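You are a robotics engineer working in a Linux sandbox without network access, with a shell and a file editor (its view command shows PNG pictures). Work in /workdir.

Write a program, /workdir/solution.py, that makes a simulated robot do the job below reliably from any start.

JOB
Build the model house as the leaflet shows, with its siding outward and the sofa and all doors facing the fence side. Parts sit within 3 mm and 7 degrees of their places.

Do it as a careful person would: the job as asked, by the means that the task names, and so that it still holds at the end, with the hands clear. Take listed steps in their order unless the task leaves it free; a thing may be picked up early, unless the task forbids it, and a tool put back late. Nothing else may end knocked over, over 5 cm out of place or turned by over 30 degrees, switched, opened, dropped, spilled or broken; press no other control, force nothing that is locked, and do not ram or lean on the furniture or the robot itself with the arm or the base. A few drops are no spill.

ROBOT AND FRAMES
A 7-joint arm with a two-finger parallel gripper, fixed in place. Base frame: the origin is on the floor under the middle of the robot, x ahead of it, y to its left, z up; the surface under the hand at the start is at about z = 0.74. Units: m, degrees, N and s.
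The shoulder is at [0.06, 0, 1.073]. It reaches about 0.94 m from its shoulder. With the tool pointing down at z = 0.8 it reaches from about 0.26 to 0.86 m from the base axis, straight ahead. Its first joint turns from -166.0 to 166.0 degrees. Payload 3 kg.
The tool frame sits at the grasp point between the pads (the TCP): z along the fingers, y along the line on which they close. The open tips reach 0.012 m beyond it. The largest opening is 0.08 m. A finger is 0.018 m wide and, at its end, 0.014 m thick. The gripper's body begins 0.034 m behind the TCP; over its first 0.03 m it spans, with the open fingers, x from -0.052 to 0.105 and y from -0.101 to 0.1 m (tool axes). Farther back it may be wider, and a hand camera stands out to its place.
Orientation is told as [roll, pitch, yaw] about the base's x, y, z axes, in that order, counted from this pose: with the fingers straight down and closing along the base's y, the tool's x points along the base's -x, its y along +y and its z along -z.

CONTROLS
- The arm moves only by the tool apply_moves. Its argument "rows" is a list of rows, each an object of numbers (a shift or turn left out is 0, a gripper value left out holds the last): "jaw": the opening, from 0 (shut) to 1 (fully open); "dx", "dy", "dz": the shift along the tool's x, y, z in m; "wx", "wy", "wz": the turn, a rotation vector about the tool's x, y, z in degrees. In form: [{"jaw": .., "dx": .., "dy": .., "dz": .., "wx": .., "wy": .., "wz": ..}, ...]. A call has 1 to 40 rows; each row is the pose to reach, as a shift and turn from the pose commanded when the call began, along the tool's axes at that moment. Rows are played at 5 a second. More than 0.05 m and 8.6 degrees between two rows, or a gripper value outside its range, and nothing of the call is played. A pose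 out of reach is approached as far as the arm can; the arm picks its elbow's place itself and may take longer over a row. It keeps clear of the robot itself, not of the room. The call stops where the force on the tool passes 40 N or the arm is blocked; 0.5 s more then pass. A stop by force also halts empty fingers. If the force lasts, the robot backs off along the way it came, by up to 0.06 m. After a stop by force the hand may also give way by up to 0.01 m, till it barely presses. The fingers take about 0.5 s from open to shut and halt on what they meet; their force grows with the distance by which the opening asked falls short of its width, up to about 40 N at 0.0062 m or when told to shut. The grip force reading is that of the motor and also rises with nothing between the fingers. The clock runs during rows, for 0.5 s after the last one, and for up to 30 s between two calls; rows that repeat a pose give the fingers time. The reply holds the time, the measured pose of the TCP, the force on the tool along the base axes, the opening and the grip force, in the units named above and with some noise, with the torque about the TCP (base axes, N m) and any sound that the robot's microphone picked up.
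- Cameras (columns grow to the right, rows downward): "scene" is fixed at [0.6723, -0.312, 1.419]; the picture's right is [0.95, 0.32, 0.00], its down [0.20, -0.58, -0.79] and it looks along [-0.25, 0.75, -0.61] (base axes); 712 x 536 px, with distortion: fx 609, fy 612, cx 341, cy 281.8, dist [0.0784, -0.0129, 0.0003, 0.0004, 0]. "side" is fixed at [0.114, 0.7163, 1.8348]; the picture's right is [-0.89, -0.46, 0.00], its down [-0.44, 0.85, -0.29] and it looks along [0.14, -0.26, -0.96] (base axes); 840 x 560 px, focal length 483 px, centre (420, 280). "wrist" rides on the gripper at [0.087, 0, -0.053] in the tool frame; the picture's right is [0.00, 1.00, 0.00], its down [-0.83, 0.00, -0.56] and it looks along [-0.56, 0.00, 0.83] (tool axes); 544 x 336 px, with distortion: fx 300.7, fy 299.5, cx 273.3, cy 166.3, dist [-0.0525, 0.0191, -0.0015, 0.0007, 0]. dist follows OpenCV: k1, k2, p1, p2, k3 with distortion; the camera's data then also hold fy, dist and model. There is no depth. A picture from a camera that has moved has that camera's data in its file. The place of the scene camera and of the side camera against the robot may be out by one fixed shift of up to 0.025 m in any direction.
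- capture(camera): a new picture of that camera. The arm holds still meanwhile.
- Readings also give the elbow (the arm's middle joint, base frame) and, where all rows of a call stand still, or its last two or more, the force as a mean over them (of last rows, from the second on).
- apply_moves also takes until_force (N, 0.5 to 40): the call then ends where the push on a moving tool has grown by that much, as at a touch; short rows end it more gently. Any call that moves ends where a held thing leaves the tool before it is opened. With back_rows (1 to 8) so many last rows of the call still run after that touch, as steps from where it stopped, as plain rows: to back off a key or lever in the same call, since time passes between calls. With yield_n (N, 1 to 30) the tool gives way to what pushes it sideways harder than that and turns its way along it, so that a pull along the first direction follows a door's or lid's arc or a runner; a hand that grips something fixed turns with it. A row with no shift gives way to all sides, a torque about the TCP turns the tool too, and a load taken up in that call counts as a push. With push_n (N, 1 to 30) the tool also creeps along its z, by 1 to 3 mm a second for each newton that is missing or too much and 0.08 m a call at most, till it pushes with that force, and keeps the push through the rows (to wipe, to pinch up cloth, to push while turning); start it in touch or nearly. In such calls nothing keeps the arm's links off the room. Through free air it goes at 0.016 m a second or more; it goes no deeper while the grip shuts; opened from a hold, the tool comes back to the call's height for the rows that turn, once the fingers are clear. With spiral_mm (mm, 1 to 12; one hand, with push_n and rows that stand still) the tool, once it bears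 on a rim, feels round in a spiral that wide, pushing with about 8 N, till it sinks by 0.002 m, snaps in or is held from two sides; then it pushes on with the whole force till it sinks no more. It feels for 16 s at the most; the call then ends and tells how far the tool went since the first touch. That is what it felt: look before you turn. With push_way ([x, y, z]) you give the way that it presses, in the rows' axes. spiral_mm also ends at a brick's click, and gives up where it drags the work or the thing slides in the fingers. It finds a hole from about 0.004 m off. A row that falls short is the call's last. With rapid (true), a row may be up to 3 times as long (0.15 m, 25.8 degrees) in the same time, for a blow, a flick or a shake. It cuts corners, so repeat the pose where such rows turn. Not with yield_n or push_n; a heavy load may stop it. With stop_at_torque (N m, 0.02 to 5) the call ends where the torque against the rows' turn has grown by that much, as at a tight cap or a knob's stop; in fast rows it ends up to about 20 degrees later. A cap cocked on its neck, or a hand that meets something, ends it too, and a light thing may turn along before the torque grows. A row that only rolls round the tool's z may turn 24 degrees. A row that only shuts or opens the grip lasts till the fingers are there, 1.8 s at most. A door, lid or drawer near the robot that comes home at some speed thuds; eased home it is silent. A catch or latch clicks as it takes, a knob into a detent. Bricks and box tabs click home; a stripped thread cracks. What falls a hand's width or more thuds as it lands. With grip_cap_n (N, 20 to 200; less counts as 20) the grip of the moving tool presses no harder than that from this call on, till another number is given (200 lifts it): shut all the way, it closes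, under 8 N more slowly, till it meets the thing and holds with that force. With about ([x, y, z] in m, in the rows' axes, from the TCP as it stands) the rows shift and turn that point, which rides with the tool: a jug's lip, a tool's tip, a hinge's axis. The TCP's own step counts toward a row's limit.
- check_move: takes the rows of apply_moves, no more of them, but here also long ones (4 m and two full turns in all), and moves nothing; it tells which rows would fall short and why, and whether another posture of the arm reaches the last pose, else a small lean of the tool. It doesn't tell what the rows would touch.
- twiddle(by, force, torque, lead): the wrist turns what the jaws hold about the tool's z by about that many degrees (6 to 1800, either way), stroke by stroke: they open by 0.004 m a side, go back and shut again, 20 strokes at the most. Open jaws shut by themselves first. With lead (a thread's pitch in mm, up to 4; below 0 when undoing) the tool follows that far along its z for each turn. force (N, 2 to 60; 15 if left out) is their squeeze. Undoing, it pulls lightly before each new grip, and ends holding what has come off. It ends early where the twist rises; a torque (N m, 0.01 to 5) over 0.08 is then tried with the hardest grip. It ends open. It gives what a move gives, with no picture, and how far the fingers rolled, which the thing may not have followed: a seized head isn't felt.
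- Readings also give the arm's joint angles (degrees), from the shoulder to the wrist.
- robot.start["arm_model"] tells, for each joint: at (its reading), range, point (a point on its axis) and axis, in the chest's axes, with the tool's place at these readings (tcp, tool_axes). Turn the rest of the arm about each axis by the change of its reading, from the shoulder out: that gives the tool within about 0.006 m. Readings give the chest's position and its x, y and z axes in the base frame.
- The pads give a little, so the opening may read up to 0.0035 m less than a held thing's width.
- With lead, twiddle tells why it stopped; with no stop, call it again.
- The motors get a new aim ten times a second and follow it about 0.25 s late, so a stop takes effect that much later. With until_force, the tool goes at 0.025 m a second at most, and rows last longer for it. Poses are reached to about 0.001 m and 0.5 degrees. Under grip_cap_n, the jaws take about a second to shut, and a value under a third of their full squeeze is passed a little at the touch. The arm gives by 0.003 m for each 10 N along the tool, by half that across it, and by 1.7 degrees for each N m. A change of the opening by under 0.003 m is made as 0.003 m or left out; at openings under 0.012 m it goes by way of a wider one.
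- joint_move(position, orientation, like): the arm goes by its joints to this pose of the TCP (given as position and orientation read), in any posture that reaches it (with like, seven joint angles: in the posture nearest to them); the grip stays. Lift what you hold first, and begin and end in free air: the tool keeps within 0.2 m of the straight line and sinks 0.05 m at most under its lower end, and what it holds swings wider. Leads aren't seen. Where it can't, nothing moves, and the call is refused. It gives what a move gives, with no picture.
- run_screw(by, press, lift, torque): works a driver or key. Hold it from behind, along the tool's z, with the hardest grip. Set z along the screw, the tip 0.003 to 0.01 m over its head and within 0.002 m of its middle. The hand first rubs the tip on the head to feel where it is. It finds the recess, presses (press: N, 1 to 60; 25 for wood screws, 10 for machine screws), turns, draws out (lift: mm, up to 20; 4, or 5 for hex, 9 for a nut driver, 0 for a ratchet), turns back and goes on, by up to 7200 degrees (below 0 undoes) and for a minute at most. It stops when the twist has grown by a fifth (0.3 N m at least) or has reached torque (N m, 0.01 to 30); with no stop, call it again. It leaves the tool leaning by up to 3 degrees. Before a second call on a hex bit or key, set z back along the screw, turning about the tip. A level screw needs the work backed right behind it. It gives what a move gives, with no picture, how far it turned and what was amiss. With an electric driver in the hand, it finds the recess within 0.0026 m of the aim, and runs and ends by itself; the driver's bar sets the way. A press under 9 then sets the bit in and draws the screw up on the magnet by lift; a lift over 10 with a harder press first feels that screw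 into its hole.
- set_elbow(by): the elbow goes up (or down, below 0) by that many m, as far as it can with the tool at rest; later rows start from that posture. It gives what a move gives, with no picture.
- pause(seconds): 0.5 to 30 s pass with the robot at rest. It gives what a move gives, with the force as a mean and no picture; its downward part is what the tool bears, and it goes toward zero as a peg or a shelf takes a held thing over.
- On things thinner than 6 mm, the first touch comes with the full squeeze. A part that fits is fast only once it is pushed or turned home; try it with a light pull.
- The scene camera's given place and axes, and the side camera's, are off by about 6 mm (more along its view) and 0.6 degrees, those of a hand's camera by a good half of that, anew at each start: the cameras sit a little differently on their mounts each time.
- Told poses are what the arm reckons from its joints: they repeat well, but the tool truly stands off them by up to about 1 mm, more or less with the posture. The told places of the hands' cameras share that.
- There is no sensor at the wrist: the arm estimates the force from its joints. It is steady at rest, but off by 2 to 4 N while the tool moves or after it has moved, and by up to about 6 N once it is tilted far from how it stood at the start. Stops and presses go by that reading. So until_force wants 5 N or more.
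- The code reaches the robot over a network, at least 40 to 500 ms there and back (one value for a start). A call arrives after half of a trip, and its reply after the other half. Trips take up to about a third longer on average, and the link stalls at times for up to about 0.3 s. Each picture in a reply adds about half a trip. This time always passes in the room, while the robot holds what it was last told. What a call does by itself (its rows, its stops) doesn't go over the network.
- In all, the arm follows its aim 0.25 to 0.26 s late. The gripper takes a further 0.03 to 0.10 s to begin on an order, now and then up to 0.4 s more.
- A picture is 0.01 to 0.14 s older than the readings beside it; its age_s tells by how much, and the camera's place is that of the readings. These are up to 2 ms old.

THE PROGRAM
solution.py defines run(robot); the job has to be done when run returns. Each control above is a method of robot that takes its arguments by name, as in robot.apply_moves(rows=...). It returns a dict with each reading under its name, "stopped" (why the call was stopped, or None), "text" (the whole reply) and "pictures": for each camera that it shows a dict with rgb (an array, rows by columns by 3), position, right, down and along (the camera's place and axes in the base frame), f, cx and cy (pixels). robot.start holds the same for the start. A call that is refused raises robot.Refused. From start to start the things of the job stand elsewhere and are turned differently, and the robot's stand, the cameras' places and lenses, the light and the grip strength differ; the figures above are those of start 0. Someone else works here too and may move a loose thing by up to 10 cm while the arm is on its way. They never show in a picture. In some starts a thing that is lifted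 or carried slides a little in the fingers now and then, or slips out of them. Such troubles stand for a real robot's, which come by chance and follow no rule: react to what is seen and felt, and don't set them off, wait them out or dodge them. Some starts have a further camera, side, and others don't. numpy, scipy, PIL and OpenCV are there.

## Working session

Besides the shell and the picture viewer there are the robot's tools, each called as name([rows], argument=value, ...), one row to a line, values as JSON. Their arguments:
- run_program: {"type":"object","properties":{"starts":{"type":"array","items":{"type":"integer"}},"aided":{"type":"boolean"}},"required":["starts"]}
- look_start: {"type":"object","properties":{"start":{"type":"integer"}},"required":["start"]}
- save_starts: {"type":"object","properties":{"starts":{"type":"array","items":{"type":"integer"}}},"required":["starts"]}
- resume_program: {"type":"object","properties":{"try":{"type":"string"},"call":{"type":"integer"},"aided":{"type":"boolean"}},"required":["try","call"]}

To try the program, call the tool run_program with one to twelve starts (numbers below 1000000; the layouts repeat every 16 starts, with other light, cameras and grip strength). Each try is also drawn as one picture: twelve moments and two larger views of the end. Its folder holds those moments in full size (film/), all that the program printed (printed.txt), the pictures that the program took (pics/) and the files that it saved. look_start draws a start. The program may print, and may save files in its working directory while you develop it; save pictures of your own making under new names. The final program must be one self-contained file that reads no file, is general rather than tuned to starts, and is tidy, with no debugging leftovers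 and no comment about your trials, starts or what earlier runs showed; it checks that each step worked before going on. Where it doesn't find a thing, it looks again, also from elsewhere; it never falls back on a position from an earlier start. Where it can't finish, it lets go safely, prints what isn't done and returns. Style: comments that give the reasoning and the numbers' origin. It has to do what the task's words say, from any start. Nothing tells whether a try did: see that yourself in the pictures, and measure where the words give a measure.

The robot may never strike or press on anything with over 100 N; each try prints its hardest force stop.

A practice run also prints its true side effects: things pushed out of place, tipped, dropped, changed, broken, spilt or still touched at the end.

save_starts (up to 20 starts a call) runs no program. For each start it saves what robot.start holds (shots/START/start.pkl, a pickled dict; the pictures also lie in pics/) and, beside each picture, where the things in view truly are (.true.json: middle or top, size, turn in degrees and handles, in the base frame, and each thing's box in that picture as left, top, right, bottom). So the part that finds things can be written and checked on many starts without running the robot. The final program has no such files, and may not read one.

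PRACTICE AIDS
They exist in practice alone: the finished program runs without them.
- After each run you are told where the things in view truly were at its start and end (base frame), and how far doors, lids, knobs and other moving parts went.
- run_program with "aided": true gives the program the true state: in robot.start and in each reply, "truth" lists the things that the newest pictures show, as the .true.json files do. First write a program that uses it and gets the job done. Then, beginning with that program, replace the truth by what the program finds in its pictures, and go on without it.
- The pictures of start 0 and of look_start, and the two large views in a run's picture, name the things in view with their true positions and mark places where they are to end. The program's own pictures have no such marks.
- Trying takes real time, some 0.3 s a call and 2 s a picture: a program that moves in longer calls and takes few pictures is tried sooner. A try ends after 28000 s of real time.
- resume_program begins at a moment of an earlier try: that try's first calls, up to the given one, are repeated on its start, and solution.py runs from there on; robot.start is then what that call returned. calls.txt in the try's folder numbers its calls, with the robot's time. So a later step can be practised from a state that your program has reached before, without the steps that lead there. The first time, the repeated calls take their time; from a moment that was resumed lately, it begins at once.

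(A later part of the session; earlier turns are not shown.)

```bash
cd /workdir && cat src/e_arm.py src/f_plan.py
```

```text
# ---------------------------------------------------------------- the arm

DOWN = pose(rot=np.diag([-1.0, 1.0, -1.0]))   # the tool at orientation [0, 0, 0]
# From the arm model: the shoulder, the two long links with their elbow offset,
# and the way from the TCP back and aside to the wrist's middle joint.
SHOULDER = np.array([0.06, 0.0, 1.073])
UPPER_ARM, FOREARM, ELBOW_ASIDE, WRIST_BACK, WRIST_ASIDE = 0.316, 0.384, 0.0825, 0.207, 0.088
# The elbow is straight at 27 degrees; 40 keeps 5 mm of reach in hand.
JOINT_RANGES = np.array([(-164, 164), (-99, 99), (-164, 164), (40, 174),
                         (-164, 164), (-33, 179), (-209, 119)], float)


def dot(a, b):
    return (a * b).sum(-1, keepdims=True)


def signed_angle(a, b, axis):
    return np.degrees(np.arctan2(dot(np.cross(a, b), axis), dot(a, b)))


def reach_for(tools):
    """For one pose or many: the joint angles with the elbow straight up, the wrist and its hinge."""
    along = tools[..., :3, 2]
    flange = tools[..., :3, 3] - WRIST_BACK * along - SHOULDER
    upper, fore = np.hypot(UPPER_ARM, ELBOW_ASIDE), np.hypot(FOREARM, ELBOW_ASIDE)
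    lead1, lead2 = np.arctan2(ELBOW_ASIDE, UPPER_ARM), np.arctan2(ELBOW_ASIDE, FOREARM)
    forearm = unit(flange * [1, 1, 0])
    # The wrist's offset lies in the plane of forearm and tool, which depends on it in turn.
    for _ in range(5):
        aside = unit(forearm - dot(forearm, along) * along)
        aside *= np.sign(dot(aside * [1, 1, 0], flange))
        wrist = flange - WRIST_ASIDE * aside
        span, out = np.sqrt(dot(wrist, wrist)), unit(wrist * [1, 1, 0])
        bend = np.arccos(np.clip((span ** 2 - upper ** 2 - fore ** 2) / (2 * upper * fore), -1, 1)) + lead1 + lead2
        lift = np.arccos(np.clip((span ** 2 + upper ** 2 - fore ** 2) / (2 * span * upper), -1, 1))
        lean = np.arccos(wrist[..., 2:] / span) - lift - lead1
        forearm = np.sin(lean + bend) * out + np.cos(lean + bend) * Z
    hinge = np.cross(aside, along)
    angles = [signed_angle(X, out, Z), np.degrees(lean), 0 * lean, np.degrees(bend),
              signed_angle(np.cross(Z, out), hinge, forearm), signed_angle(forearm, along, hinge),
              wrap(signed_angle(-aside, tools[..., :3, 0], along) + 45) - 45]
    return np.concatenate(angles, -1), wrist + SHOULDER, hinge


def joint_room(angles):
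    """How many degrees the tightest joint has left."""
    return np.minimum(angles - JOINT_RANGES[:, 0], JOINT_RANGES[:, 1] - angles).min(-1)


def bearing(point):
    return np.degrees(np.arctan2(point[1] - SHOULDER[1], point[0] - SHOULDER[0]))


def stance(tool):
    """The tool's twist and lean (two angles) against the arm's own direction.

    The twist is counted so that it never runs through the last joint's stop.
    """
    rot = turn(Z, -bearing(tool[:3, 3])) @ tool @ DOWN
    roll = reach_for(tool)[0][6]
    twist = wrap(np.degrees(np.arctan2(rot[1, 0] - rot[0, 1], rot[0, 0] + rot[1, 1])) + roll) - roll
    return np.r_[twist, np.degrees(step_of(rot @ turn(Z, -twist))[3:5])]


def with_stance(point, angles):
    lean = from_step(np.radians([0, 0, 0, angles[1], angles[2], 0]))
    return pose(point) @ turn(Z, bearing(point)) @ lean @ turn(Z, angles[0]) @ DOWN


def swing(a, b):
    """Poses on the way from a to b: straight, but bent round the robot where it is near."""
    near = min(0.30, *(np.linalg.norm((t[:3, 3] - SHOULDER)[:2]) for t in (a, b)))
    first, last = stance(a), stance(b)
    count = int(max(apart(a, b)[0] / 0.025, np.abs(last - first).max() / 10)) + 1
    out = [a]
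    for share in np.arange(1, count + 1) / count:
        point = (1 - share) * a[:3, 3] + share * b[:3, 3] - SHOULDER
        point[:2] *= max(1, near / np.linalg.norm(point[:2]))
        out.append(with_stance(point + SHOULDER, first + share * (last - first)))
    return out


def between(a, b, share):
    return a @ from_step(share * step_of(inv(a) @ b))


class Trouble(Exception):
    """A step went wrong; the next try starts from what is seen then."""


class Arm:
    """Moves the tool through poses, and keeps the last readings.

    Rows count from the commanded pose, which is never told. It is reckoned as the aim,
    with a Kalman filter that learns from the readings in free air.
    """
    ROW_SHIFT, ROW_TURN = 0.045, 8.0   # just under the limits for a row
    # The joints stick, so the tool stops about this far from its aim (m and radians).
    SCATTER = np.diag([0.4 * MM] * 3 + [np.radians(0.2)] * 3) ** 2

    def __init__(self, robot):
        self.robot, self.skew, self.gripping = robot, np.eye(4), False
        self.note(robot.start)
        self.aim, self.doubt = self.at, self.SCATTER

    def note(self, reply):
        rot = Rotation.from_euler("xyz", reply["orientation"], degrees=True).as_matrix()
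        self.at = self.skew @ pose(reply["position"], rot) @ DOWN
        self.width, self.joints = reply["grip_width"], np.array(reply["joint angles"])
        self.force, self.stopped = np.array(reply["ft_force"]), reply["stopped"]

    def play(self, poses, opening=None, **options):
        """One call; tells whether the tool got to the last pose."""
        start = self.aim
        steps = [step_of(inv(start) @ p) for p in poses]
        rows = [dict(zip(("dx", "dy", "dz", "wx", "wy", "wz"), map(float, np.r_[s[:3], np.degrees(s[3:])])))
                for s in steps]
        for row in rows if opening is not None else ():
            row["jaw"] = float(np.clip(opening / FULL_OPENING, 0, 1))
        try:
            self.note(self.robot.apply_moves(rows=rows, **options))
        except self.robot.Refused as refusal:
            raise Trouble(f"a move was refused ({refusal})") from refusal
        there = not self.stopped and apart(self.at, poses[-1])[0] < 6 * MM
        if self.stopped and "row's line" in self.stopped:
            line = [between(a, b, share) for a, b in zip([start, *poses], poses) for share in np.linspace(0, 1, 21)]
            self.aim = min(line, key=lambda p: np.linalg.norm((p - self.at)[:3, 3]))
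        else:
            self.aim = poses[-1] if there else self.at
        carry = carry_over(pose((start - self.aim)[:3, 3]))
        self.doubt = carry @ self.doubt @ carry.T + self.SCATTER * ([0.05] * 3 + [0.002] * 3 if there else 0.5)
        if self.gripping and (self.width < 2 * MM or "left the tool" in (self.stopped or "")):
            self.gripping = False
            raise Trouble("it slipped out of the fingers")
        return there

    def learn(self):
        """Corrects the aim by a reading in free air."""
        gain = self.doubt @ np.linalg.inv(self.doubt + self.SCATTER)
        error = gain @ np.r_[(self.at - self.aim)[:3, 3], step_of(self.at @ inv(self.aim))[3:]]
        self.aim = pose(self.aim[:3, 3] + error[:3], (from_step(error) @ self.aim)[:3, :3])
        self.doubt = self.doubt - gain @ self.doubt

    def go(self, path, opening=None, row=ROW_SHIFT, **options):
        """Follows a list of poses, starting and ending gently; tells whether it got there."""
        path = [self.aim, *path]
        sizes = [apart(a, b) for a, b in zip(path, path[1:])]
        marks = np.cumsum([0] + [max(d / row, angle / self.ROW_TURN, 1e-6) for d, angle in sizes])
        ease = np.ones(int(marks[-1]) + 3 if marks[-1] > 1 else 1)
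        if len(ease) > 4:
            ease[[1, -2]] = 0.7
        if len(ease) > 2:
            ease[[0, -1]] = 0.35
        poses = []
        for mark in np.cumsum(ease) / ease.sum() * marks[-1]:
            k = min(np.searchsorted(marks, mark), len(sizes)) - 1
            poses.append(between(path[k], path[k + 1], (mark - marks[k]) / (marks[k + 1] - marks[k])))
        while poses:
            # Rotation vectors count from the call's first pose, so a call turns by less than half a turn.
            count = next((i for i, p in enumerate(poses[:40]) if apart(self.aim, p)[1] > 170), 40)
            if not self.play(poses[:count], opening, **options):
                return False
            poses = poses[count:]
        if not options:
            self.learn()
        return True

    def grip(self, opening, **options):
        self.gripping = False
        self.play([self.aim], opening, **options)

    def feel_down(self, push, width):
        """Presses straight down and feels round in a spiral for the way in."""
        self.play([self.aim] * 3, push_n=push, spiral_mm=width / MM, push_way=(-self.aim[2, :3]).tolist())
        self.aim = self.at

    def raise_elbow(self):
        """Over many moves the elbow creeps aside, where it could meet the leaflet or a joint's stop."""
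        if abs(self.joints[2]) > 45:
            self.note(self.robot.set_elbow(by=0.2))
            self.doubt = self.doubt + self.SCATTER
            self.learn()

    def jump(self, tool):
        """Goes by the joints, into the posture with the elbow up; tells whether it could."""
        angles = Rotation.from_matrix((tool @ DOWN)[:3, :3]).as_euler("xyz", degrees=True)
        try:
            self.note(self.robot.joint_move(position=tool[:3, 3].tolist(), orientation=angles.tolist(),
                                            like=reach_for(tool)[0].tolist()))
        except self.robot.Refused:
            return False
        self.aim, self.doubt = self.at, self.SCATTER
        return not self.stopped

    def look(self):
        """A picture. Its told place and the readings differ by a nearly steady shift of about 1 mm;
        the readings are brought into the pictures' frame."""
        view = View(self.robot.capture(camera="wrist")["pictures"]["wrist"], self.width)
        change = pose(0.4 * (view.tool - self.at)[:3, 3])
        self.skew, self.at, self.aim = change @ self.skew, change @ self.at, change @ self.aim
        return view


def aimed(target, heading, dip, distance):
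    """The tool pose whose camera looks at a point, along a heading and this far below level."""
    own_dip = np.degrees(np.arcsin(TOLD_MOUNT[2, 2]))
    tool = turn(Z, heading) @ turn(Y, dip - own_dip) @ DOWN
    return pose(target - apply(tool @ TOLD_MOUNT, distance * Z)) @ tool
# ---------------------------------------------------------------- planning grasps

def skin(corners, step):
    """Points about a step apart (mm in, m out) on the faces of a convex solid."""
    points = []
    for a, b, c in corners[ConvexHull(corners).simplices]:
        n = int(max(np.linalg.norm([a - b, b - c, c - a], axis=1)) / step) + 1
        points += [a + (b - a) * i / n + (c - a) * j / n for i in range(n + 1) for j in range(n + 1 - i)]
    _, first = np.unique(np.round(np.array(points) / step), axis=0, return_index=True)
    return np.r_[corners, np.array(points)[first]] * MM


@functools.cache
def skin_of(shape):
    return np.concatenate([skin(corners / MM, 5) for corners in shape.corners])


# The hand in tool axes, from its data and side views: body, plug, camera, its bracket and the
# last link with its handle. A finger has a straight tip, 17 mm long, and a slanting shank.
HAND = np.concatenate([
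    skin(np.r_[box(36, 202, (-35, -34)), box(64, 206, (-105, -95))], 8),
    skin(box((-53, -20), 36, (-100, -44)), 8), skin(box((72, 106), 40, (-75, -36)), 8),
    skin(box((20, 85), 30, (-100, -58)), 12), skin(drum(190, -150, -108, 16), 20)])
HAND_CORNERS = HAND[ConvexHull(HAND).vertices]
FINGER_SKIN = np.r_[skin(box(18, (0, 14.2), (-5, 12)), 3),
                    skin(np.r_[box(18, (0, 16), (-7, -6)), box(21, (0, 27), (-34, -19))], 4)]
PAD_SPOTS = np.array([(x, 0, z) for x in np.arange(-7.5, 8) for z in range(-4, 12)])   # one for each square mm
MARGINS = (-7, -5, -2, 0, 2, 5, 9)   # mm by which a grasp may lie inside the edge of a face
WRIST_RADIUS = 0.062
STANDOFF = 0.06   # this far above a grasp, the part is in the middle of the hand camera's picture
BACK = 0.025      # and this far back from it, the pads are off the part


def finger_points(opening):
    one = FINGER_SKIN + opening / 2 * Y
    return np.r_[one, one * [1, -1, 1]]


def backed(tool, distance=BACK):
    """The tool drawn back from a grasp: as straight up as its pads can slide along the part."""
    return pose(distance * unit(Z - tool[2, 1] * tool[:3, 1])) @ tool


class Room:
    """Obstacles, each with all that lies under it: what clears them can also go straight up."""

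    def __init__(self, bodies, floor):
        solids = [(planes @ inv(body.at), apply(body.at, corners))
                  for body in bodies for planes, corners in zip(body.shape.solids, body.shape.corners)]
        self.floor = floor
        self.planes = [planes[planes[:, 2] > -0.5] for planes, _ in solids]
        self.lows = np.reshape([corners.min(0) - Z for _, corners in solids], (-1, 3))
        self.highs = np.reshape([corners.max(0) for _, corners in solids], (-1, 3))

    def gap(self, points, enough):
        """The least distance (a lower bound) of the points from the obstacles, up to enough."""
        axes = np.ascontiguousarray(points.T)
        low, high = axes.min(1), axes.max(1)
        least = min(enough, low[2] - self.floor)
        for k in np.flatnonzero(np.maximum(low - self.highs, self.lows - high).max(1) < least):
            near = ((axes < self.highs[k, :, None] + least) & (axes > self.lows[k, :, None] - least)).all(0)
            if near.any():
                least = min(least, outside(self.planes[k], points[near]).min())
        return least

    def hand_gap(self, tool, wrist, hinge, enough):
        """The same for the hand without its fingers, and for the wrist."""
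        wrist = wrist + np.outer([-0.05, 0, 0.05], hinge)
        return min(self.gap(apply(tool, HAND), enough), self.gap(wrist, enough + WRIST_RADIUS) - WRIST_RADIUS)

    def passes(self, tools, load, margin):
        """Whether the arm reaches all these poses with room round the hand and its load."""
        angles, wrists, hinges = reach_for(np.array(tools))
        return joint_room(angles).min() > 0 and all(
            min(self.gap(apply(tool, load), margin), self.hand_gap(tool, wrist, hinge, margin)) > 0.99 * margin
            for tool, wrist, hinge in zip(tools, wrists, hinges))


class Grasp:
    """The tool's pose in a part's frame, the width between the pads, the area (square mm)
    that a pad covers, and how poor a hold it is."""

    def __init__(self, tool, width, area, cost):
        self.tool, self.width, self.area, self.cost = tool, width, area, cost


def grasps_across(shape, corners, k):
    """The grasps that close along one axis of a box, every 10 degrees round that axis (in mm)."""
    low, high = corners.min(0), corners.max(0)
    middle, half, closing = (low + high) / 2, (high - low) / 2, np.eye(3)[k]
    face = [n for n in range(3) if n != k]
    # A face narrower than the pad is held as well as it can be once the pad covers it.
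    full = np.prod(np.minimum(2 * half[face], 16))
    for angle in range(0, 360, 10):
        along = apply(turn(closing, angle), -np.eye(3)[face[1]])
        axes = np.c_[np.cross(closing, along), closing, along]
        marks, deepest = [[middle[n]] for n in range(3)], np.full(3, np.nan)
        for n in face:
            marks[n] += [middle[n] + s * (half[n] - d) for s in (-1, 1) for d in MARGINS if d < half[n]]
            if abs(along[n]) > 0.6 and half[n] < 6:
                # A part that lies flat is taken with the fingertips 1.4 mm off what it lies on.
                floor = (shape.high if along[n] > 0 else shape.low)[n] / MM
                deepest[n] = floor - np.sign(along[n]) * (np.abs(axes[n]) @ (9, 0, 12) + 1.4)
                marks[n] += [deepest[n], deepest[n] - np.sign(along[n])]
        for point in itertools.product(*marks):
            pad = PAD_SPOTS @ axes.T + point
            on = (np.abs(pad - middle) <= half + 0.01).all(1)
            if on.sum() < (8 if (point == deepest).any() else 0.4 * full):
                continue
            # A narrow face under the pads' back edge alone gets wedged there.
            if PAD_SPOTS[on, 2].max() < 9:
                continue
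            # Off-centre holds let the part's weight and the push of seating it turn it.
            lever = pad[on].mean(0) - shape.middle / MM
            cost = (4 * max(0, 1 - on.sum() / full) + 20 / on.sum() + 0.03 * np.linalg.norm(lever[:2])
                    + 0.03 * abs(PAD_SPOTS[on, 0].mean()) + 0.008 * half[k])
            yield pose(np.multiply(point, MM), axes), 2 * half[k] * MM, on.sum(), cost


@functools.cache
def grasps_of(shape):
    out = []
    for corners, axes in shape.grips:
        for axis in axes:
            for tool, width, *rest in grasps_across(shape, corners, "xyz".index(axis)):
                behind = ((tool[:3, 3] - shape.hull) @ tool[:3, 2]).max()
                if (shape.clearance(apply(tool, finger_points(width + 1 * MM))).min() > 0
                        and (behind < 0.030 or shape.clearance(apply(tool, HAND[::3])).min() > 4 * MM)):
                    out += [Grasp(tool @ turn(Z, flip), width, *rest) for flip in (0, 180)]
    return out, np.array([g.tool for g in out]), np.array([g.cost for g in out])


@functools.cache
def rests_of(shape):
    """The poses in which a part can be left over a spot of the table, and how unwelcome each is.

    A squat part may also be let go with a lean, from which it falls upright.
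    """
    def lying(rot):
        points = apply(rot, shape.hull - shape.middle)
        return shift(z=-points[:, 2].min()) @ rot @ pose(-shape.middle)

    out = []
    for side in SIDES_UP:
        points = apply(lying(side), shape.hull)
        foot = points[points[:, 2] < 1 * MM, :2]
        margin = min(foot.max(0).min(), -foot.min(0).max())
        tipping = np.degrees(np.arctan2(margin, apply(lying(side), shape.middle)[2]))
        if tipping > 2.5:
            out.append((lying(side), 1.5 + 10 / tipping))
        for axis, lean in itertools.product((X, Y), (-20, -10, 10, 20)) if side is SIDES_UP[0] else ():
            if tipping > abs(lean) + 5:
                out.append((lying(turn(axis, lean)), 1.5 + 10 / (tipping - abs(lean)) + abs(lean) / 10))
    return out


class Hold:
    """A way to have a grasp on a part that lies somewhere: in which of its like poses, and how wide."""

    def __init__(self, like, opening, cost):
        self.like, self.opening, self.cost = like, opening, cost


class Leg:
    """One carry: from a start to an end, with one grasp."""

    def __init__(self, start, end, index):
        self.start, self.index, self.grasp = start.body, index, start.grasps[index]
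        self.take = start.hold(index, True)
        self.cost = self.grasp.cost + self.take.cost + end.hold(index, False).cost


class Stand:
    """All grasps on a part in one pose, for leaving it and for taking it.

    Their costs start as cheap lower bounds, and are made true on demand.
    """

    def __init__(self, body, room):
        self.body, self.room, self.judged = body, room, {}
        self.grasps, tools, self.grasp_costs = grasps_of(body.shape)
        tools = body.at @ np.array(body.shape.likes)[:, None] @ tools
        lean = np.degrees(np.arccos(np.clip(-tools[..., 2, 2], -1, 1)))
        fair = lean < 82
        tools, lean = tools[fair], lean[fair]
        hand = (tools[:, 2, :3] @ HAND_CORNERS.T).min(1) + tools[:, 2, 3] - room.floor
        tips = tools[:, 2, 3] - np.abs(tools[:, 2, :3]) @ (9 * MM, 0, 12 * MM) - room.floor
        clear = (hand > 4 * MM) & (tips > 1 * MM)
        fair[fair], tools, lean = clear, tools[clear], lean[clear]
        angles = reach_for(tools)[0]
        joints = np.minimum(joint_room(angles), joint_room(reach_for(raised(tools, 1.5 * STANDOFF))[0]))
        self.strain = np.full(fair.shape, np.inf, np.float32)
        self.strain[fair] = np.where(joints > 3, lean / 30 + (lean / 40) ** 2 + 0.002 * np.abs(angles[:, 6])
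                                     + np.maximum(0, 20 / np.maximum(joints, 3) - 1) / 2, np.inf)
        cramp = np.zeros(fair.shape, np.float32)
        cramp[fair] = np.maximum(0, 15 * MM / hand[clear] - 1) + np.maximum(0, 5 * MM / tips[clear] - 2)
        self.bounds = self.strain + cramp
        self.costs = {taking: self.bounds.min(0) for taking in (False, True)}

    def judge(self, k, index, taking):
        grasp, shape = self.grasps[index], self.body.shape
        at = self.body.at @ shape.likes[k]
        tool = at @ grasp.tool
        ends = [tool, backed(tool)] if abs(tool[2, 1]) > 0.1 else [tool]
        hand = best = None
        for spare in (7 * MM, 4 * MM, 2 * MM) if taking else (3 * MM, 2 * MM):
            # Openings under 12 mm are made by way of a wider one.
            opening = float(np.clip(grasp.width + 2 * spare, 12.5 * MM, FULL_OPENING))
            points = finger_points(opening)
            gap = min(self.room.gap(apply(end, points), 2.5 * MM) for end in ends)
            if gap > 1 * MM:
                hand = hand or min(self.room.hand_gap(end, *reach_for(end)[1:], 15 * MM) for end in ends)
                if hand < 4 * MM:
                    return None
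                # The fingers must also get past the part itself on their way down or up.
                way = [tool, backed(tool, 0.008), backed(tool), raised(backed(tool), 0.02)]
                own = shape.clearance(apply(inv(at), np.concatenate([apply(p, points) for p in way]))).min()
                cost = 5 * MM / gap - 2 + max(0, (5 if taking else 3) * MM / max(own, 1e-6) - 1)
                if own > 0.9 * MM and (best is None or cost < best[0]):
                    best = cost, opening
                if cost < 0.01:
                    break
        return best and Hold(shape.likes[k], best[1], best[0] + self.strain[k, index] + 15 * MM / hand - 1)

    def hold(self, index, taking):
        """The best Hold for one grasp, or None."""
        if (index, taking) not in self.judged:
            best = None
            for k in np.argsort(self.bounds[:, index]):
                if self.bounds[k, index] >= (best.cost - 0.05 if best else np.inf):
                    break
                hold = self.judge(k, index, taking)
                if hold and (best is None or hold.cost < best.cost):
                    best = hold
            self.judged[index, taking] = best
            self.costs[taking][index] = best.cost if best else np.inf
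        return self.judged[index, taking]

    def bounds_to(self, end):
        return self.grasp_costs + self.costs[True] + end.costs[False]

    def carry_to(self, end, start_first=False):
        """The cheapest Leg to another Stand, or None. The more cramped one is best judged first."""
        bounds, best = self.bounds_to(end), None
        ends = [(self, True), (end, False)][::1 if start_first else -1]
        for tried, index in enumerate(np.argsort(bounds)):
            # The longer the search has lasted, the less a small gain is worth.
            if bounds[index] >= (best.cost - 0.1 - 0.004 * tried if best else np.inf):
                break
            if all(stand.hold(index, taking) for stand, taking in ends):
                best = min(filter(None, (best, Leg(self, end, index))), key=lambda leg: leg.cost)
        return best


def cheapest_way(stands, tolls):
    """From the first Stand to the second, by way of any others: (cost, first Leg, where that ends).

    The shortest way by lower bounds is made true leg by leg, till it holds.
    """
    legs, count = {}, len(stands)
    weights = np.array([[a.bounds_to(b).min() for b in stands] for a in stands])
    while True:
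        costs, before = dijkstra(np.where(np.isfinite(weights), weights + tolls, 0), indices=0,
                                 return_predecessors=True)
        if np.isinf(costs[1]):
            return None
        way = [1]
        while way[0] != 0:
            way.insert(0, before[way[0]])
        untried = [pair for pair in zip(way, way[1:]) if pair not in legs]
        if not untried:
            return costs[1], legs[0, way[1]], way[1]
        a, b = untried[0] if untried[0][0] == 0 else untried[-1]
        legs[a, b] = stands[a].carry_to(stands[b], start_first=a == 0)
        for i, j in [(a, k) for k in range(count)] + [(k, b) for k in range(count)]:
            if (i, j) not in legs:
                weights[i, j] = stands[i].bounds_to(stands[j]).min()
        weights[a, b] = legs[a, b].cost if legs[a, b] else np.inf
```

```bash
cd /workdir && cat src/g_move.py src/h_survey.py src/h_track.py
```

```text
# ---------------------------------------------------------------- moving among the things

TABLE = 0.74          # roughly; it is measured on the base
CLEAR = 0.02          # kept round the hand and its load on the way
TALLEST = {"thing": 0.30, "part": 0.09, "loose part": 0.06}   # leaflet, wall in the rack, roof


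class Mover:
    """Knows what lies where, and moves the hand among it."""

    def __init__(self, robot):
        self.arm, self.sight = Arm(robot), Tracer()
        self.things, self.carriers = {}, {}
        self.table, self.top = TABLE, None
        self.unknown = TALLEST["thing"]   # up to this height something unknown may stand anywhere
        self.held = None
        self.lost = {}   # parts that aren't where they were, at their last known poses

    def put(self, body, carrier=None):
        self.things[body.name], self.carriers[body.name] = body, carrier

    def follow(self, body):
        """Takes a new pose of a known thing; what it carries moves along."""
        move = body.at @ inv(self.things[body.name].at)
        self.things[body.name] = body
        for rider in list(self.things.values()):
            if self.carriers[rider.name] == body.name:
                self.follow(rider.moved(move @ rider.at))

    def others(self, name=None):
        """All that may hide the named thing."""
        return [b for b in [*self.things.values(), self.held] if b and b.name != name]

    def room(self, without=None, unknown=0.0):
        return Room([b for b in self.things.values() if b.name != without], self.table + unknown)

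    def load(self, opening):
        points = finger_points(max(opening or 0, self.arm.width))
        return np.r_[points, apply(self.held.at, skin_of(self.held.shape))] if self.held else points

    def margin(self):
        """A lost part may lie on top of anything."""
        return TALLEST["loose part"] if self.lost else CLEAR

    def way_to(self, target, opening=None):
        """Up, across and down, no higher than the things in between require; None if there is none."""
        room, load, start = self.room(unknown=self.unknown), self.load(opening), self.arm.aim
        for level in np.arange(min(start[2, 3], target[2, 3]), self.table + 0.45, 0.015):
            path = swing(*(raised(p, max(0, level - p[2, 3])) for p in (start, target)))
            if room.passes(path, load, self.margin()):
                return [*path, target]
        return None

    def travel(self, target, opening=None):
        self.arm.raise_elbow()
        path = self.way_to(target, opening)
        if not (path and self.arm.go(path, opening)):
            self.go_round(target, opening)

    def go_round(self, target, opening):
        """Where the straight way fails, the arm goes by its joints, high above everything."""
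        high = self.table + TALLEST["thing"] + 0.1
        above = [with_stance(np.r_[(SHOULDER + (p[:3, 3] - SHOULDER) * min(1, 0.6 / np.linalg.norm(p[:3, 3] - SHOULDER)))[:2], high],
                             (np.clip(stance(p)[0], -100, 190), 0, 0)) for p in (self.arm.aim, target)]
        self.arm.go(self.way_to(above[0]) or [raised(self.arm.aim, high - self.arm.aim[2, 3])])
        path = self.arm.jump(above[1]) and self.way_to(target, opening)
        if not (path and self.arm.go(path, opening)):
            raise Trouble("the arm can't get there")

    def look_at(self, target, distance, dip, headings):
        """A picture of a point, from the first of these headings that the arm has room for."""
        room, load = self.room(unknown=self.unknown), self.load(FULL_OPENING)
        for farther, steeper in ((0, 0), (0, 8), (0, -8), (0.04, 0), (0.04, 16), (0.04, -16), (0.1, 0), (0.1, 25), (0.1, -25)):
            for heading in headings:
                tool = aimed(target, heading, dip + steeper, distance + farther)
                if joint_room(reach_for(tool)[0]) > 8 and room.passes([tool], load, self.margin()):
                    self.travel(tool, None if self.held else FULL_OPENING)
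                    return self.arm.look()
        return None
# ---------------------------------------------------------------- the survey

LIKELY, SURE = 1.0, 1.35   # of a Finding's merit: edges and paint each count up to 1
LEAD = 0.06                # what one way round must have over the other to be believed


def lawn_in(picture):
    """Roughly where a fixed camera sees the most grass green within reach, or None."""
    view = View(picture)
    red, green, blue = cv2.split(view.smooth)
    rows, columns = np.nonzero((green > 1.18 * red) & (green > 1.35 * blue) & (green > 25))
    rays = np.c_[(np.c_[columns, rows] - view.centre) / view.focal, np.ones(len(rows))] @ view.told[:3, :3].T
    points = view.told[:3, 3] + rays * (TABLE - view.told[2, 3]) / rays[:, 2:]
    points = points[np.linalg.norm(points - SHOULDER, axis=1) < 0.94]
    if len(points) < 200:
        return None
    points = points[np.linalg.norm(points - np.median(points, axis=0), axis=1) < 1.1 * BASE.radius]
    return np.percentile(points, [3, 97], axis=0).mean(0) if len(points) else None


class Surveyor(Mover):
    """Finds the things on the table with the hand camera."""

    def survey(self):
        self.views = []
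        self.find_base()
        self.find_leaflet()
        self.unknown = TALLEST["part"]
        self.scan(0)
        self.calibrate()
        self.find_table()
        self.find_rack()
        for name, shape in LOOSE.items():
            self.put(self.find(name, shape))
        self.unknown, self.views = TALLEST["loose part"], []

    def add_view(self, target, distance, dip, headings):
        view = self.look_at(np.array(target), distance, dip, headings)
        self.views += [view] if view else []
        return [view] if view else []

    def find_base(self):
        hints = [lawn_in(picture) for name, picture in self.arm.robot.start["pictures"].items() if name != "wrist"]
        ahead = bearing(self.arm.at[:3, 3])
        sweep = [apply(flat(*SHOULDER[:2], TABLE, ahead + a), 0.52 * X) for a in (0, 35, -35, 70, -70)]
        for point in [h for h in hints if h is not None] + sweep:
            for aside in (25, -25):
                self.add_view(point, 0.43, 64, [bearing(point) + aside, bearing(point)])
            self.sight.take_white(self.views)
            found = self.candidates(self.views, "base", BASE, point, 0.35)
            if found and found[0].paint > 0.5:
                body, _ = self.sight.fit(self.views, found[0].body, [], (10, 10, 10, 1, 1, 3), (12, 8, 5, 3))
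                return self.put(body)
        raise Trouble("the base wasn't found")

    def find_leaflet(self):
        """It stands behind the base and faces the robot; the hand has to keep off it."""
        base = self.things["base"]
        away = base.at @ turn(Z, 0 if base.at[:2, 1] @ base.at[:2, 3] > 0 else 180)
        body, behind = Body("leaflet", LEAFLET, away), apply(away, (0, 0.22, 0.04))
        for aside in (0, 20, -20):
            starts = [away @ flat(0, 0.2, BASE.low[2], a) for a in range(-33, 34, 3)]
            found = self.sight.locate(self.views[-4:], body, [base], starts, 0.15, (5, 5, 5, 1, 1, 3))[0]
            if found.merit > LIKELY:
                return self.put(found.body)
            self.add_view(behind, 0.5, 50, [bearing(behind) + aside])
        raise Trouble("the leaflet wasn't found")

    def scan(self, aside):
        """Two rows of pictures along the table, which the leaflet stands square to."""
        square = flat(*self.things["base"].at[:2, 3], self.table, yaw_of(self.things["leaflet"].at))
        heading = yaw_of(square) + 90 + aside
        near = [(x, -0.185, 0.35, 80) for x in (-0.33, -0.11, 0.11, 0.33, 0.5)]
        far = [(x, y, 0.38, 62) for x, y in ((0.5, 0.11), (0.3, 0.13), (-0.35, 0))]
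        for x, y, distance, dip in near + far:
            point = apply(square, (x, y, 0))
            self.add_view(point, distance, dip, [heading, bearing(point)])
        self.sight.take_white(self.views)

    def calibrate(self):
        """The base seen with the hand turned all round tells where the camera really sits."""
        middle = self.things["base"].at[:3, 3]
        for aside, dip in ((150, 72), (75, 56), (-80, 56)):
            self.add_view(middle, 0.3, dip, bearing(middle) + aside * np.array([1, 0.85, 0.7]))
        base, _ = self.sight.fit(self.views, self.things["base"], self.others("base"), (10, 10, 10, 0.3, 0.3, 3),
                                 (12, 8, 5, 3, 2), calibrate=True)
        # The base leaves the camera's height open by a few mm; the fingers in the pictures settle it.
        rough, known = self.sight.mount, fingers(FULL_OPENING)
        for nearer in (0, 2.5 * MM, -2.5 * MM):
            self.sight.mount = shift(z=nearer) @ rough
            base, _ = self.sight.fit(self.views, base, self.others("base"), (3, 3, 3, 0.2, 0.2, 1), (10, 6, 4, 2),
                                     calibrate=True, known=known)
            if min(self.sight.quality(self.views, body, self.others(body.name))[0] for body in [base, *known]) > 0.6:
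                break
        else:
            raise Trouble("the camera couldn't be calibrated")
        self.table = base.at[2, 3] + BASE.low[2]
        self.put(self.standing(base))
        self.put(self.sight.fit(self.views, self.standing(self.things["leaflet"]), self.others("leaflet"),
                                RESTING, (8, 5, 3))[0])

    def find_table(self):
        """Its edges bound the search for parts, and tell where the wall and the furniture are."""
        leaflet = self.things["leaflet"].at
        starts = [leaflet @ flat(0, -0.1, 0, a) for a in np.arange(-18, 18.1, 1.5)]
        for aside in (30, -30, None):
            best, *rivals = self.sight.locate(self.views, Body("table", TABLE_TOP, leaflet), self.others(), starts,
                                              0.2, (10, 10, 0.5, 0.05, 0.05, 1))
            # Its rim is pale on pale, so it need only stand out from the other tries.
            if best.edges > 0.4 or best.edges > 2 * max([0.1] + [rival.edges for rival in rivals]):
                self.top = best.body.moved(flat(*best.body.at[:2, 3], self.table, yaw_of(best.body.at)))
                return self.put(Body("surroundings", SURROUNDINGS, self.top.at))
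            if aside:
                self.scan(aside)
        raise Trouble("the table's edges weren't found")

    def standing(self, body):
        """The body set level on the table."""
        return body.moved(flat(*body.at[:2, 3], self.table - body.shape.low[2], yaw_of(body.at)))

    def candidates(self, views, name, shape, centre, span):
        """Findings of a shape standing on the table at the likeliest patches of paint, the best first."""
        others, room, found = self.others(name), self.room(name, -1), []
        height = self.table + min(0.6 * (shape.high - shape.low)[2], 0.025)
        feet = self.sight.seeds(views, shape, height, centre, span, others) * [1, 1, 0] + self.table * Z
        if self.top:
            feet = feet[TABLE_TOP.clearance(apply(inv(self.top.at), feet - 0.01 * Z)) < 10 * MM]
        for foot in [f for f in feet if room.gap(f[None], 5 * MM) > 4 * MM][:6]:
            near = self.sight.best_views(views, foot, 3)
            if near and not (found and found[-1].merit > SURE):
                found.append(self.sight.standing_near(near, Body(name, shape, np.eye(4)), others, self.table,
                                                      foot, 0.01 + 0.5 * shape.radius))
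        return sorted(found, key=lambda f: -f.merit)

    def confirm(self, views, finding):
        """Looks closer, and at its front or back, unless a Finding is plain; gives a body or None."""
        name, shape, close = finding.body.name, finding.body.shape, []
        for look in range(3):
            middle = apply(finding.body.at, shape.middle)
            seen, lead = close + self.sight.best_views(views, middle, 2 if close else 3), np.inf
            if close:
                finding = self.sight.standing_near(seen, finding.body, self.others(name), self.table, middle,
                                                   0.005 + 0.2 * shape.radius)
            if shape.period == 360 and shape is not FULL_RACK:
                finding, rival = self.sight.either_way(seen, finding.body, self.others(name))
                lead = finding.merit - rival.merit
            if close and finding.merit < LIKELY:
                return None
            if (finding.merit > SURE or close) and lead > LEAD / (1 + len(close)):
                return self.standing(finding.body)
            if look < 2:
                faces = yaw_of(finding.body.at) + np.array([90, -90, 60, -60, 120, -120])
                headings = faces if shape.period == 360 else bearing(middle) + np.array([0, 45, -45, 90])
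                headings = sorted(headings, key=lambda h: abs(wrap(h - bearing(middle) - 30)))
                self.put(finding.body)
                close += self.add_view(middle, 0.19 + shape.radius, 50, np.roll(headings, -3 * look))
                del self.things[name]
        return None

    def find(self, name, shape):
        """Looks for a thing in the pictures so far, then in new ones from other sides."""
        for aside in (30, -30, None):
            found = self.candidates(self.views, name, shape, self.things["base"].at[:2, 3], 0.75)
            for finding in [f for f in found if f.merit > 0.8 * LIKELY][:3]:
                body = self.confirm(self.views, finding)
                if body:
                    return body
            if aside:
                self.scan(aside)
        raise Trouble(f"the {name} wasn't found")

    def find_rack(self):
        """Finds the rack and its end with the fences, then which wall stands where and which way round."""
        self.put(self.standing(self.find("rack", FULL_RACK)))
        rack, views = self.things["rack"].at, []
        middle = apply(rack, 0.03 * Z)
        for heading in sorted(yaw_of(rack) + np.array([90, -90]), key=lambda h: abs(wrap(h - bearing(middle)))):
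            views += self.add_view(middle, 0.28, 58, heading + np.array([0, 15, -15, 30, -30]))
            rack = max((self.fences_on(views, rack @ turn(Z, way)) for way in (0, 180)),
                       key=lambda found: sum(f.merit for f in found))
            self.put(rack[0].body)
            contents = rack[1:] + self.walls_on(views, rack[0].body.at)
            rack = rack[0].body.at
            if len(contents) == 6 and min(f.merit for f in contents) > LIKELY:
                for finding in contents:
                    at = flat(*finding.body.at[:2, 3], rack[2, 3], yaw_of(finding.body.at))
                    self.put(finding.body.moved(at), "rack")
                # Each slot takes a part that is no longer than the one it held, either way round.
                self.slots = [(Place("rack", (*slot, 0, yaw), TAB_DEEP), np.ptp(finding.body.shape.hull[:, 0]))
                              for slot, finding in zip(RACK_FENCE_SLOTS + RACK_WALL_SLOTS, contents) for yaw in (0, 180)]
                return
        raise Trouble("the parts in the rack couldn't be told apart")

    def fences_on(self, views, at):
        """Findings of a rack about this pose and of the two fences in it."""
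        views = views + self.sight.best_views(self.views, at[:3, 3], 2)
        rack = self.sight.locate(views, Body("rack", FULL_RACK, at), self.others("rack"), [at], 10 * MM)[0]
        rack.body = self.standing(rack.body)
        slots = [rack.body.at @ shift(x * MM, y * MM) for x, y in RACK_FENCE_SLOTS]
        fences = [self.sight.locate(views, Body(f"fence {k + 1}", FENCE, slot), [rack.body], [slot], 4 * MM)[0]
                  for k, slot in enumerate(slots)]
        return [Finding(Body("rack", RACK, rack.body.at), rack.edges, rack.paint), *fences]

    def walls_on(self, views, at):
        """Findings of the four walls in the rack, or none if two orders fit about as well."""
        unnamed = [Body(f"wall {k + 1}", WALLS["end wall"], at @ shift(x * MM, y * MM))
                   for k, (x, y) in enumerate(RACK_WALL_SLOTS)]
        found = [{shape: self.sight.either_way(views, Body(wall.name, shape, wall.at), self.others() + unnamed)[0]
                  for shape in WALLS.values()} for wall in unnamed]
        wanted = [step.shape for step in STEPS if step.shape in WALLS.values()]
        orders = [[slot[shape] for slot, shape in zip(found, order)] for order in set(itertools.permutations(wanted))]
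        best, rival = sorted(orders, key=lambda order: -sum(w.merit for w in order))[:2]
        return best if sum(w.merit - r.merit for w, r in zip(best, rival)) > LEAD else []
# ---------------------------------------------------------------- keeping track

# Leeways for a fit, in mm along and degrees about the axes of the base frame or, in hand, of the tool.
LEVEL = (3, 3, 0.5, 0.1, 0.1, 1)
PLAY = (0.5, 0.5, 0.1, 0.1, 0.1, 0.4)
IN_RACK = (2, 2, 0.3, 0.7, 0.7, 1)
IN_HAND = (0.7, 0.15, 0.3, 0.3, 0.8, 0.3)
SLIPPED = (0.4, 0.15, 0.6, 0.3, 1, 0.3)
SEATED = (1, 1, 1.5, 1, 1, 2)
MOVED = 0.13   # the job says by up to 10 cm


class Tracker(Surveyor):
    """Measures the things again as the work goes on, and finds those that have strayed."""

    def __init__(self, robot):
        super().__init__(robot)
        self.used = {"base": "base", "rack": "rack"}   # the thing that each step has chosen, by name

    def spot(self, place):
        """The level frame of a Place."""
        return (self.things[self.used[place.carrier]] if place.carrier else self.top).at @ place.at

    def goal(self, place):
        return self.spot(place) @ place.rest

    def sits(self, part, place):
        """Within the job's 3 mm and 7 degrees, and with no corner left up on a rim (5 mm at least)."""
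        goal, shape = self.goal(place), part.shape
        off = misplacement(shape, part.at, goal)
        moves = (apply(off, [shape.middle, *shape.hull]) - [shape.middle, *shape.hull]) @ goal[:3, :3].T
        return np.linalg.norm(moves[0]) < 3 * MM and apart(off, np.eye(4))[1] < 7 and np.abs(moves[:, 2]).max() < 3 * MM

    def stand_under(self, name):
        return self.stand_under(self.carriers[name]) if self.carriers[name] else name

    def lose(self, name):
        self.lost[name] = self.things.pop(name)

    def look_round(self, point, distance, dip):
        views = [self.look_at(point, distance, dip, bearing(point) + aside + np.array([0, 25, -25]))
                 for aside in (-80, 0, 80, 160)]
        return [view for view in views if view]

    def see_stand(self, views, name):
        """Measures the base or the rack anew. Where it has been moved, the hand goes to look for it."""
        old, others = self.standing(self.things[name]), self.others(name)
        body, _ = self.sight.fit(views, old, others, LEVEL)
        if not self.sight.shows(views, old, others) or self.sight.judge(views, body, others).merit > LIKELY:
            return self.follow(body)
        views = self.look_round(apply(old.at, old.shape.middle), 0.42, 72)
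        others = [b for b in others if b.held or self.stand_under(b.name) != name]
        starts = turned_about_middle(old.shape, old.at, Z, range(-60, 61, 3))
        self.follow(self.standing(self.sight.locate(views, old, others, starts, MOVED)[0].body))
        body, _ = self.sight.fit(views, self.things[name], self.others(name), LEVEL)
        if self.sight.judge(views, body, self.others(name)).merit < LIKELY:
            self.follow(old)
            raise Trouble(f"the {name} wasn't found")
        self.follow(body)

    def see_carrier(self, views, name):
        """Measures what stands on the table under the named thing, then that thing itself."""
        self.see_stand(views, self.stand_under(name))
        if self.carriers[name]:
            self.follow(self.sight.fit(views, self.things[name], self.others(name), PLAY, (3, 2))[0])

    def see_part(self, views, name):
        """A Finding of a part about where it was."""
        part = self.things[name]
        if self.carriers[name]:
            return self.sight.locate(views, part, self.others(name), [part.at], 5 * MM, IN_RACK)[0]
        near = turned_about_middle(part.shape, part.at, Z, (-8, -4, 0, 4, 8) if part.shape.period else [0])
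        return self.sight.locate(views, part, self.others(name), near, 8 * MM)[0]

    def see_held(self, view, blocked):
        """Measures how the part sits in the fingers.

        The picture tells little along the line of sight, but a part's weight or a push
        can only slide it up or down the pads, and turn it. That is rare, so it has to be
        plain in the picture; a little less so once the part has been blocked on its way.
        """
        held, others = self.held, self.others(self.held.name)
        up = unit(self.arm.at[2, :3] * [1, 0, 1])
        _, points, pixels, normals = self.sight.outline(view, held, others)

        def slid_by(height):
            starts = [pose(height * up) @ turn(Y, angle) @ held.at for angle in range(-12, 13, 3)]
            return self.sight.locate([view], held, others, starts, 4 * MM, SLIPPED, (up, 0.1 * np.cross(Y, up)), 1)[0]

        def plain(found):
            move = self.sight.in_camera(view, found.body) @ inv(self.sight.in_camera(view, held))
            # Close up, rounded edges are 2 or 3 pixels off their model anyway.
            moved = np.abs(dot(view.pixels(apply(move, points))[0] - pixels, normals)) > 4
            return moved.sum() > 0.15 * len(moved) and found.support > (1.3 if blocked else 2) * stayed.support + 10

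        stayed = self.sight.judge([view], self.sight.fit([view], held, others, IN_HAND, (4, 2))[0], others)
        slid = filter(plain, map(slid_by, (-7 * MM, 0, 7 * MM)))
        self.held = max([stayed, *slid], key=lambda found: found.support).body

    def side_view(self, name, tool):
        """A picture across the hand camera's view at a grasp, where thin parts stand edge on."""
        part = self.things[name]
        middle, distance = apply(part.at, part.shape.middle), 0.17 + part.shape.radius

        def hidden(heading):
            eye = (aimed(middle, heading, 52, distance) @ TOLD_MOUNT)[:3, 3]
            return cast(eye, middle[None], self.others(name))[0][0] < 0.95

        view = self.look_at(middle, distance, 52, sorted(yaw_of(tool) + np.array([90, -90, 50, -50]), key=hidden))
        return [view] if view else []

    def open_to(self, views, name):
        """Whether a built part can be judged. One under a floor or a roof is hidden, and also held down."""
        part, others = self.things[name], self.others(name)
        top = apply(part.at, [part.shape.high * Z])
        return cast(top[0] + Z, top, others)[0][0] == 1 and self.sight.shows(views, part, others)

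    def seen_at(self, views, name, place):
        """Whether the pictures show a part in its place, rather than partly or wholly up on the rim."""
        part, starts = self.things[name], []
        for axis, long in zip(part.at[:3, :2].T, (part.shape.high - part.shape.low)[1::-1]):
            tilt = min(10, np.degrees(place.entry / long))
            starts += turned_about_middle(part.shape, raised(part.at, place.entry / 2), axis, (-tilt, tilt))
        found = max((self.sight.locate(views, part, self.others(name), [start], 5 * MM, SEATED, keep=1)[0]
                     for start in [part.at, raised(part.at, place.entry), *starts]), key=lambda f: f.support)
        self.found = found
        return found.merit > 0.9 * LIKELY and self.sits(found.body, place)

    def find_again(self, name, home):
        """Looks for a lost part: round where it was last, then all over the table."""
        old = self.lost[name]

        def trace(views, centre, span, hints):
            ground = Ground([*self.others(), self.top], centre, span, self.table)
            hints = [*hints, *(self.goal(place) for place in [home] + [slot for slot, _ in self.slots])]
            return self.sight.trace(views, old, self.others(), ground, hints, max(home.entry, TAB_DEEP * MM))

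        for aside in (None, 0, 30):
            if aside is None:
                centre, span = np.r_[apply(old.at, old.shape.middle)[:2], self.table + 0.03], 0.2
                views = self.look_round(centre, 0.33, 68)
            else:
                centre, span = self.top.at[:3, 3], 0.7
                self.scan(aside)
                views, self.views = self.views + self.look_round(self.things["base"].at[:3, 3], 0.36, 68), []
            for stand in ("base", "rack"):
                self.see_stand(views, stand)
            found = trace(views, centre, span, [old.at])
            middle = apply(found.body.at, old.shape.middle)
            views = self.look_round(middle, 0.17 + old.shape.radius, 58) if found.merit > 0.5 * LIKELY else []
            found = trace(views, middle, old.shape.radius + 0.03, [found.body.at]) if views else found
            if views and found.merit > LIKELY:
                del self.lost[name]
                return self.put(self.settled(found.body))
        raise Trouble(f"the {name} wasn't found")

    def settled(self, part):
        """A part that seems to lie level on the table, the base or the rack is taken to do so exactly."""
        up, middle = part.at[2, :3], pose(apply(part.at, part.shape.middle))
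        side = np.sign(up) * (np.abs(up) > np.cos(np.radians(3)))
        if not side.any():
            return part
        level = middle @ from_step(np.r_[0, 0, 0, np.cross(part.at[:3, :3] @ side, Z)]) @ inv(middle) @ part.at
        floors = [self.table, self.things["base"].at[2, 3], self.things["rack"].at[2, 3]]
        gap = min(apply(level, part.shape.hull)[:, 2].min() - floors, key=abs)
        return part.moved(raised(level, -gap)) if abs(gap) < 2 * MM else part
```

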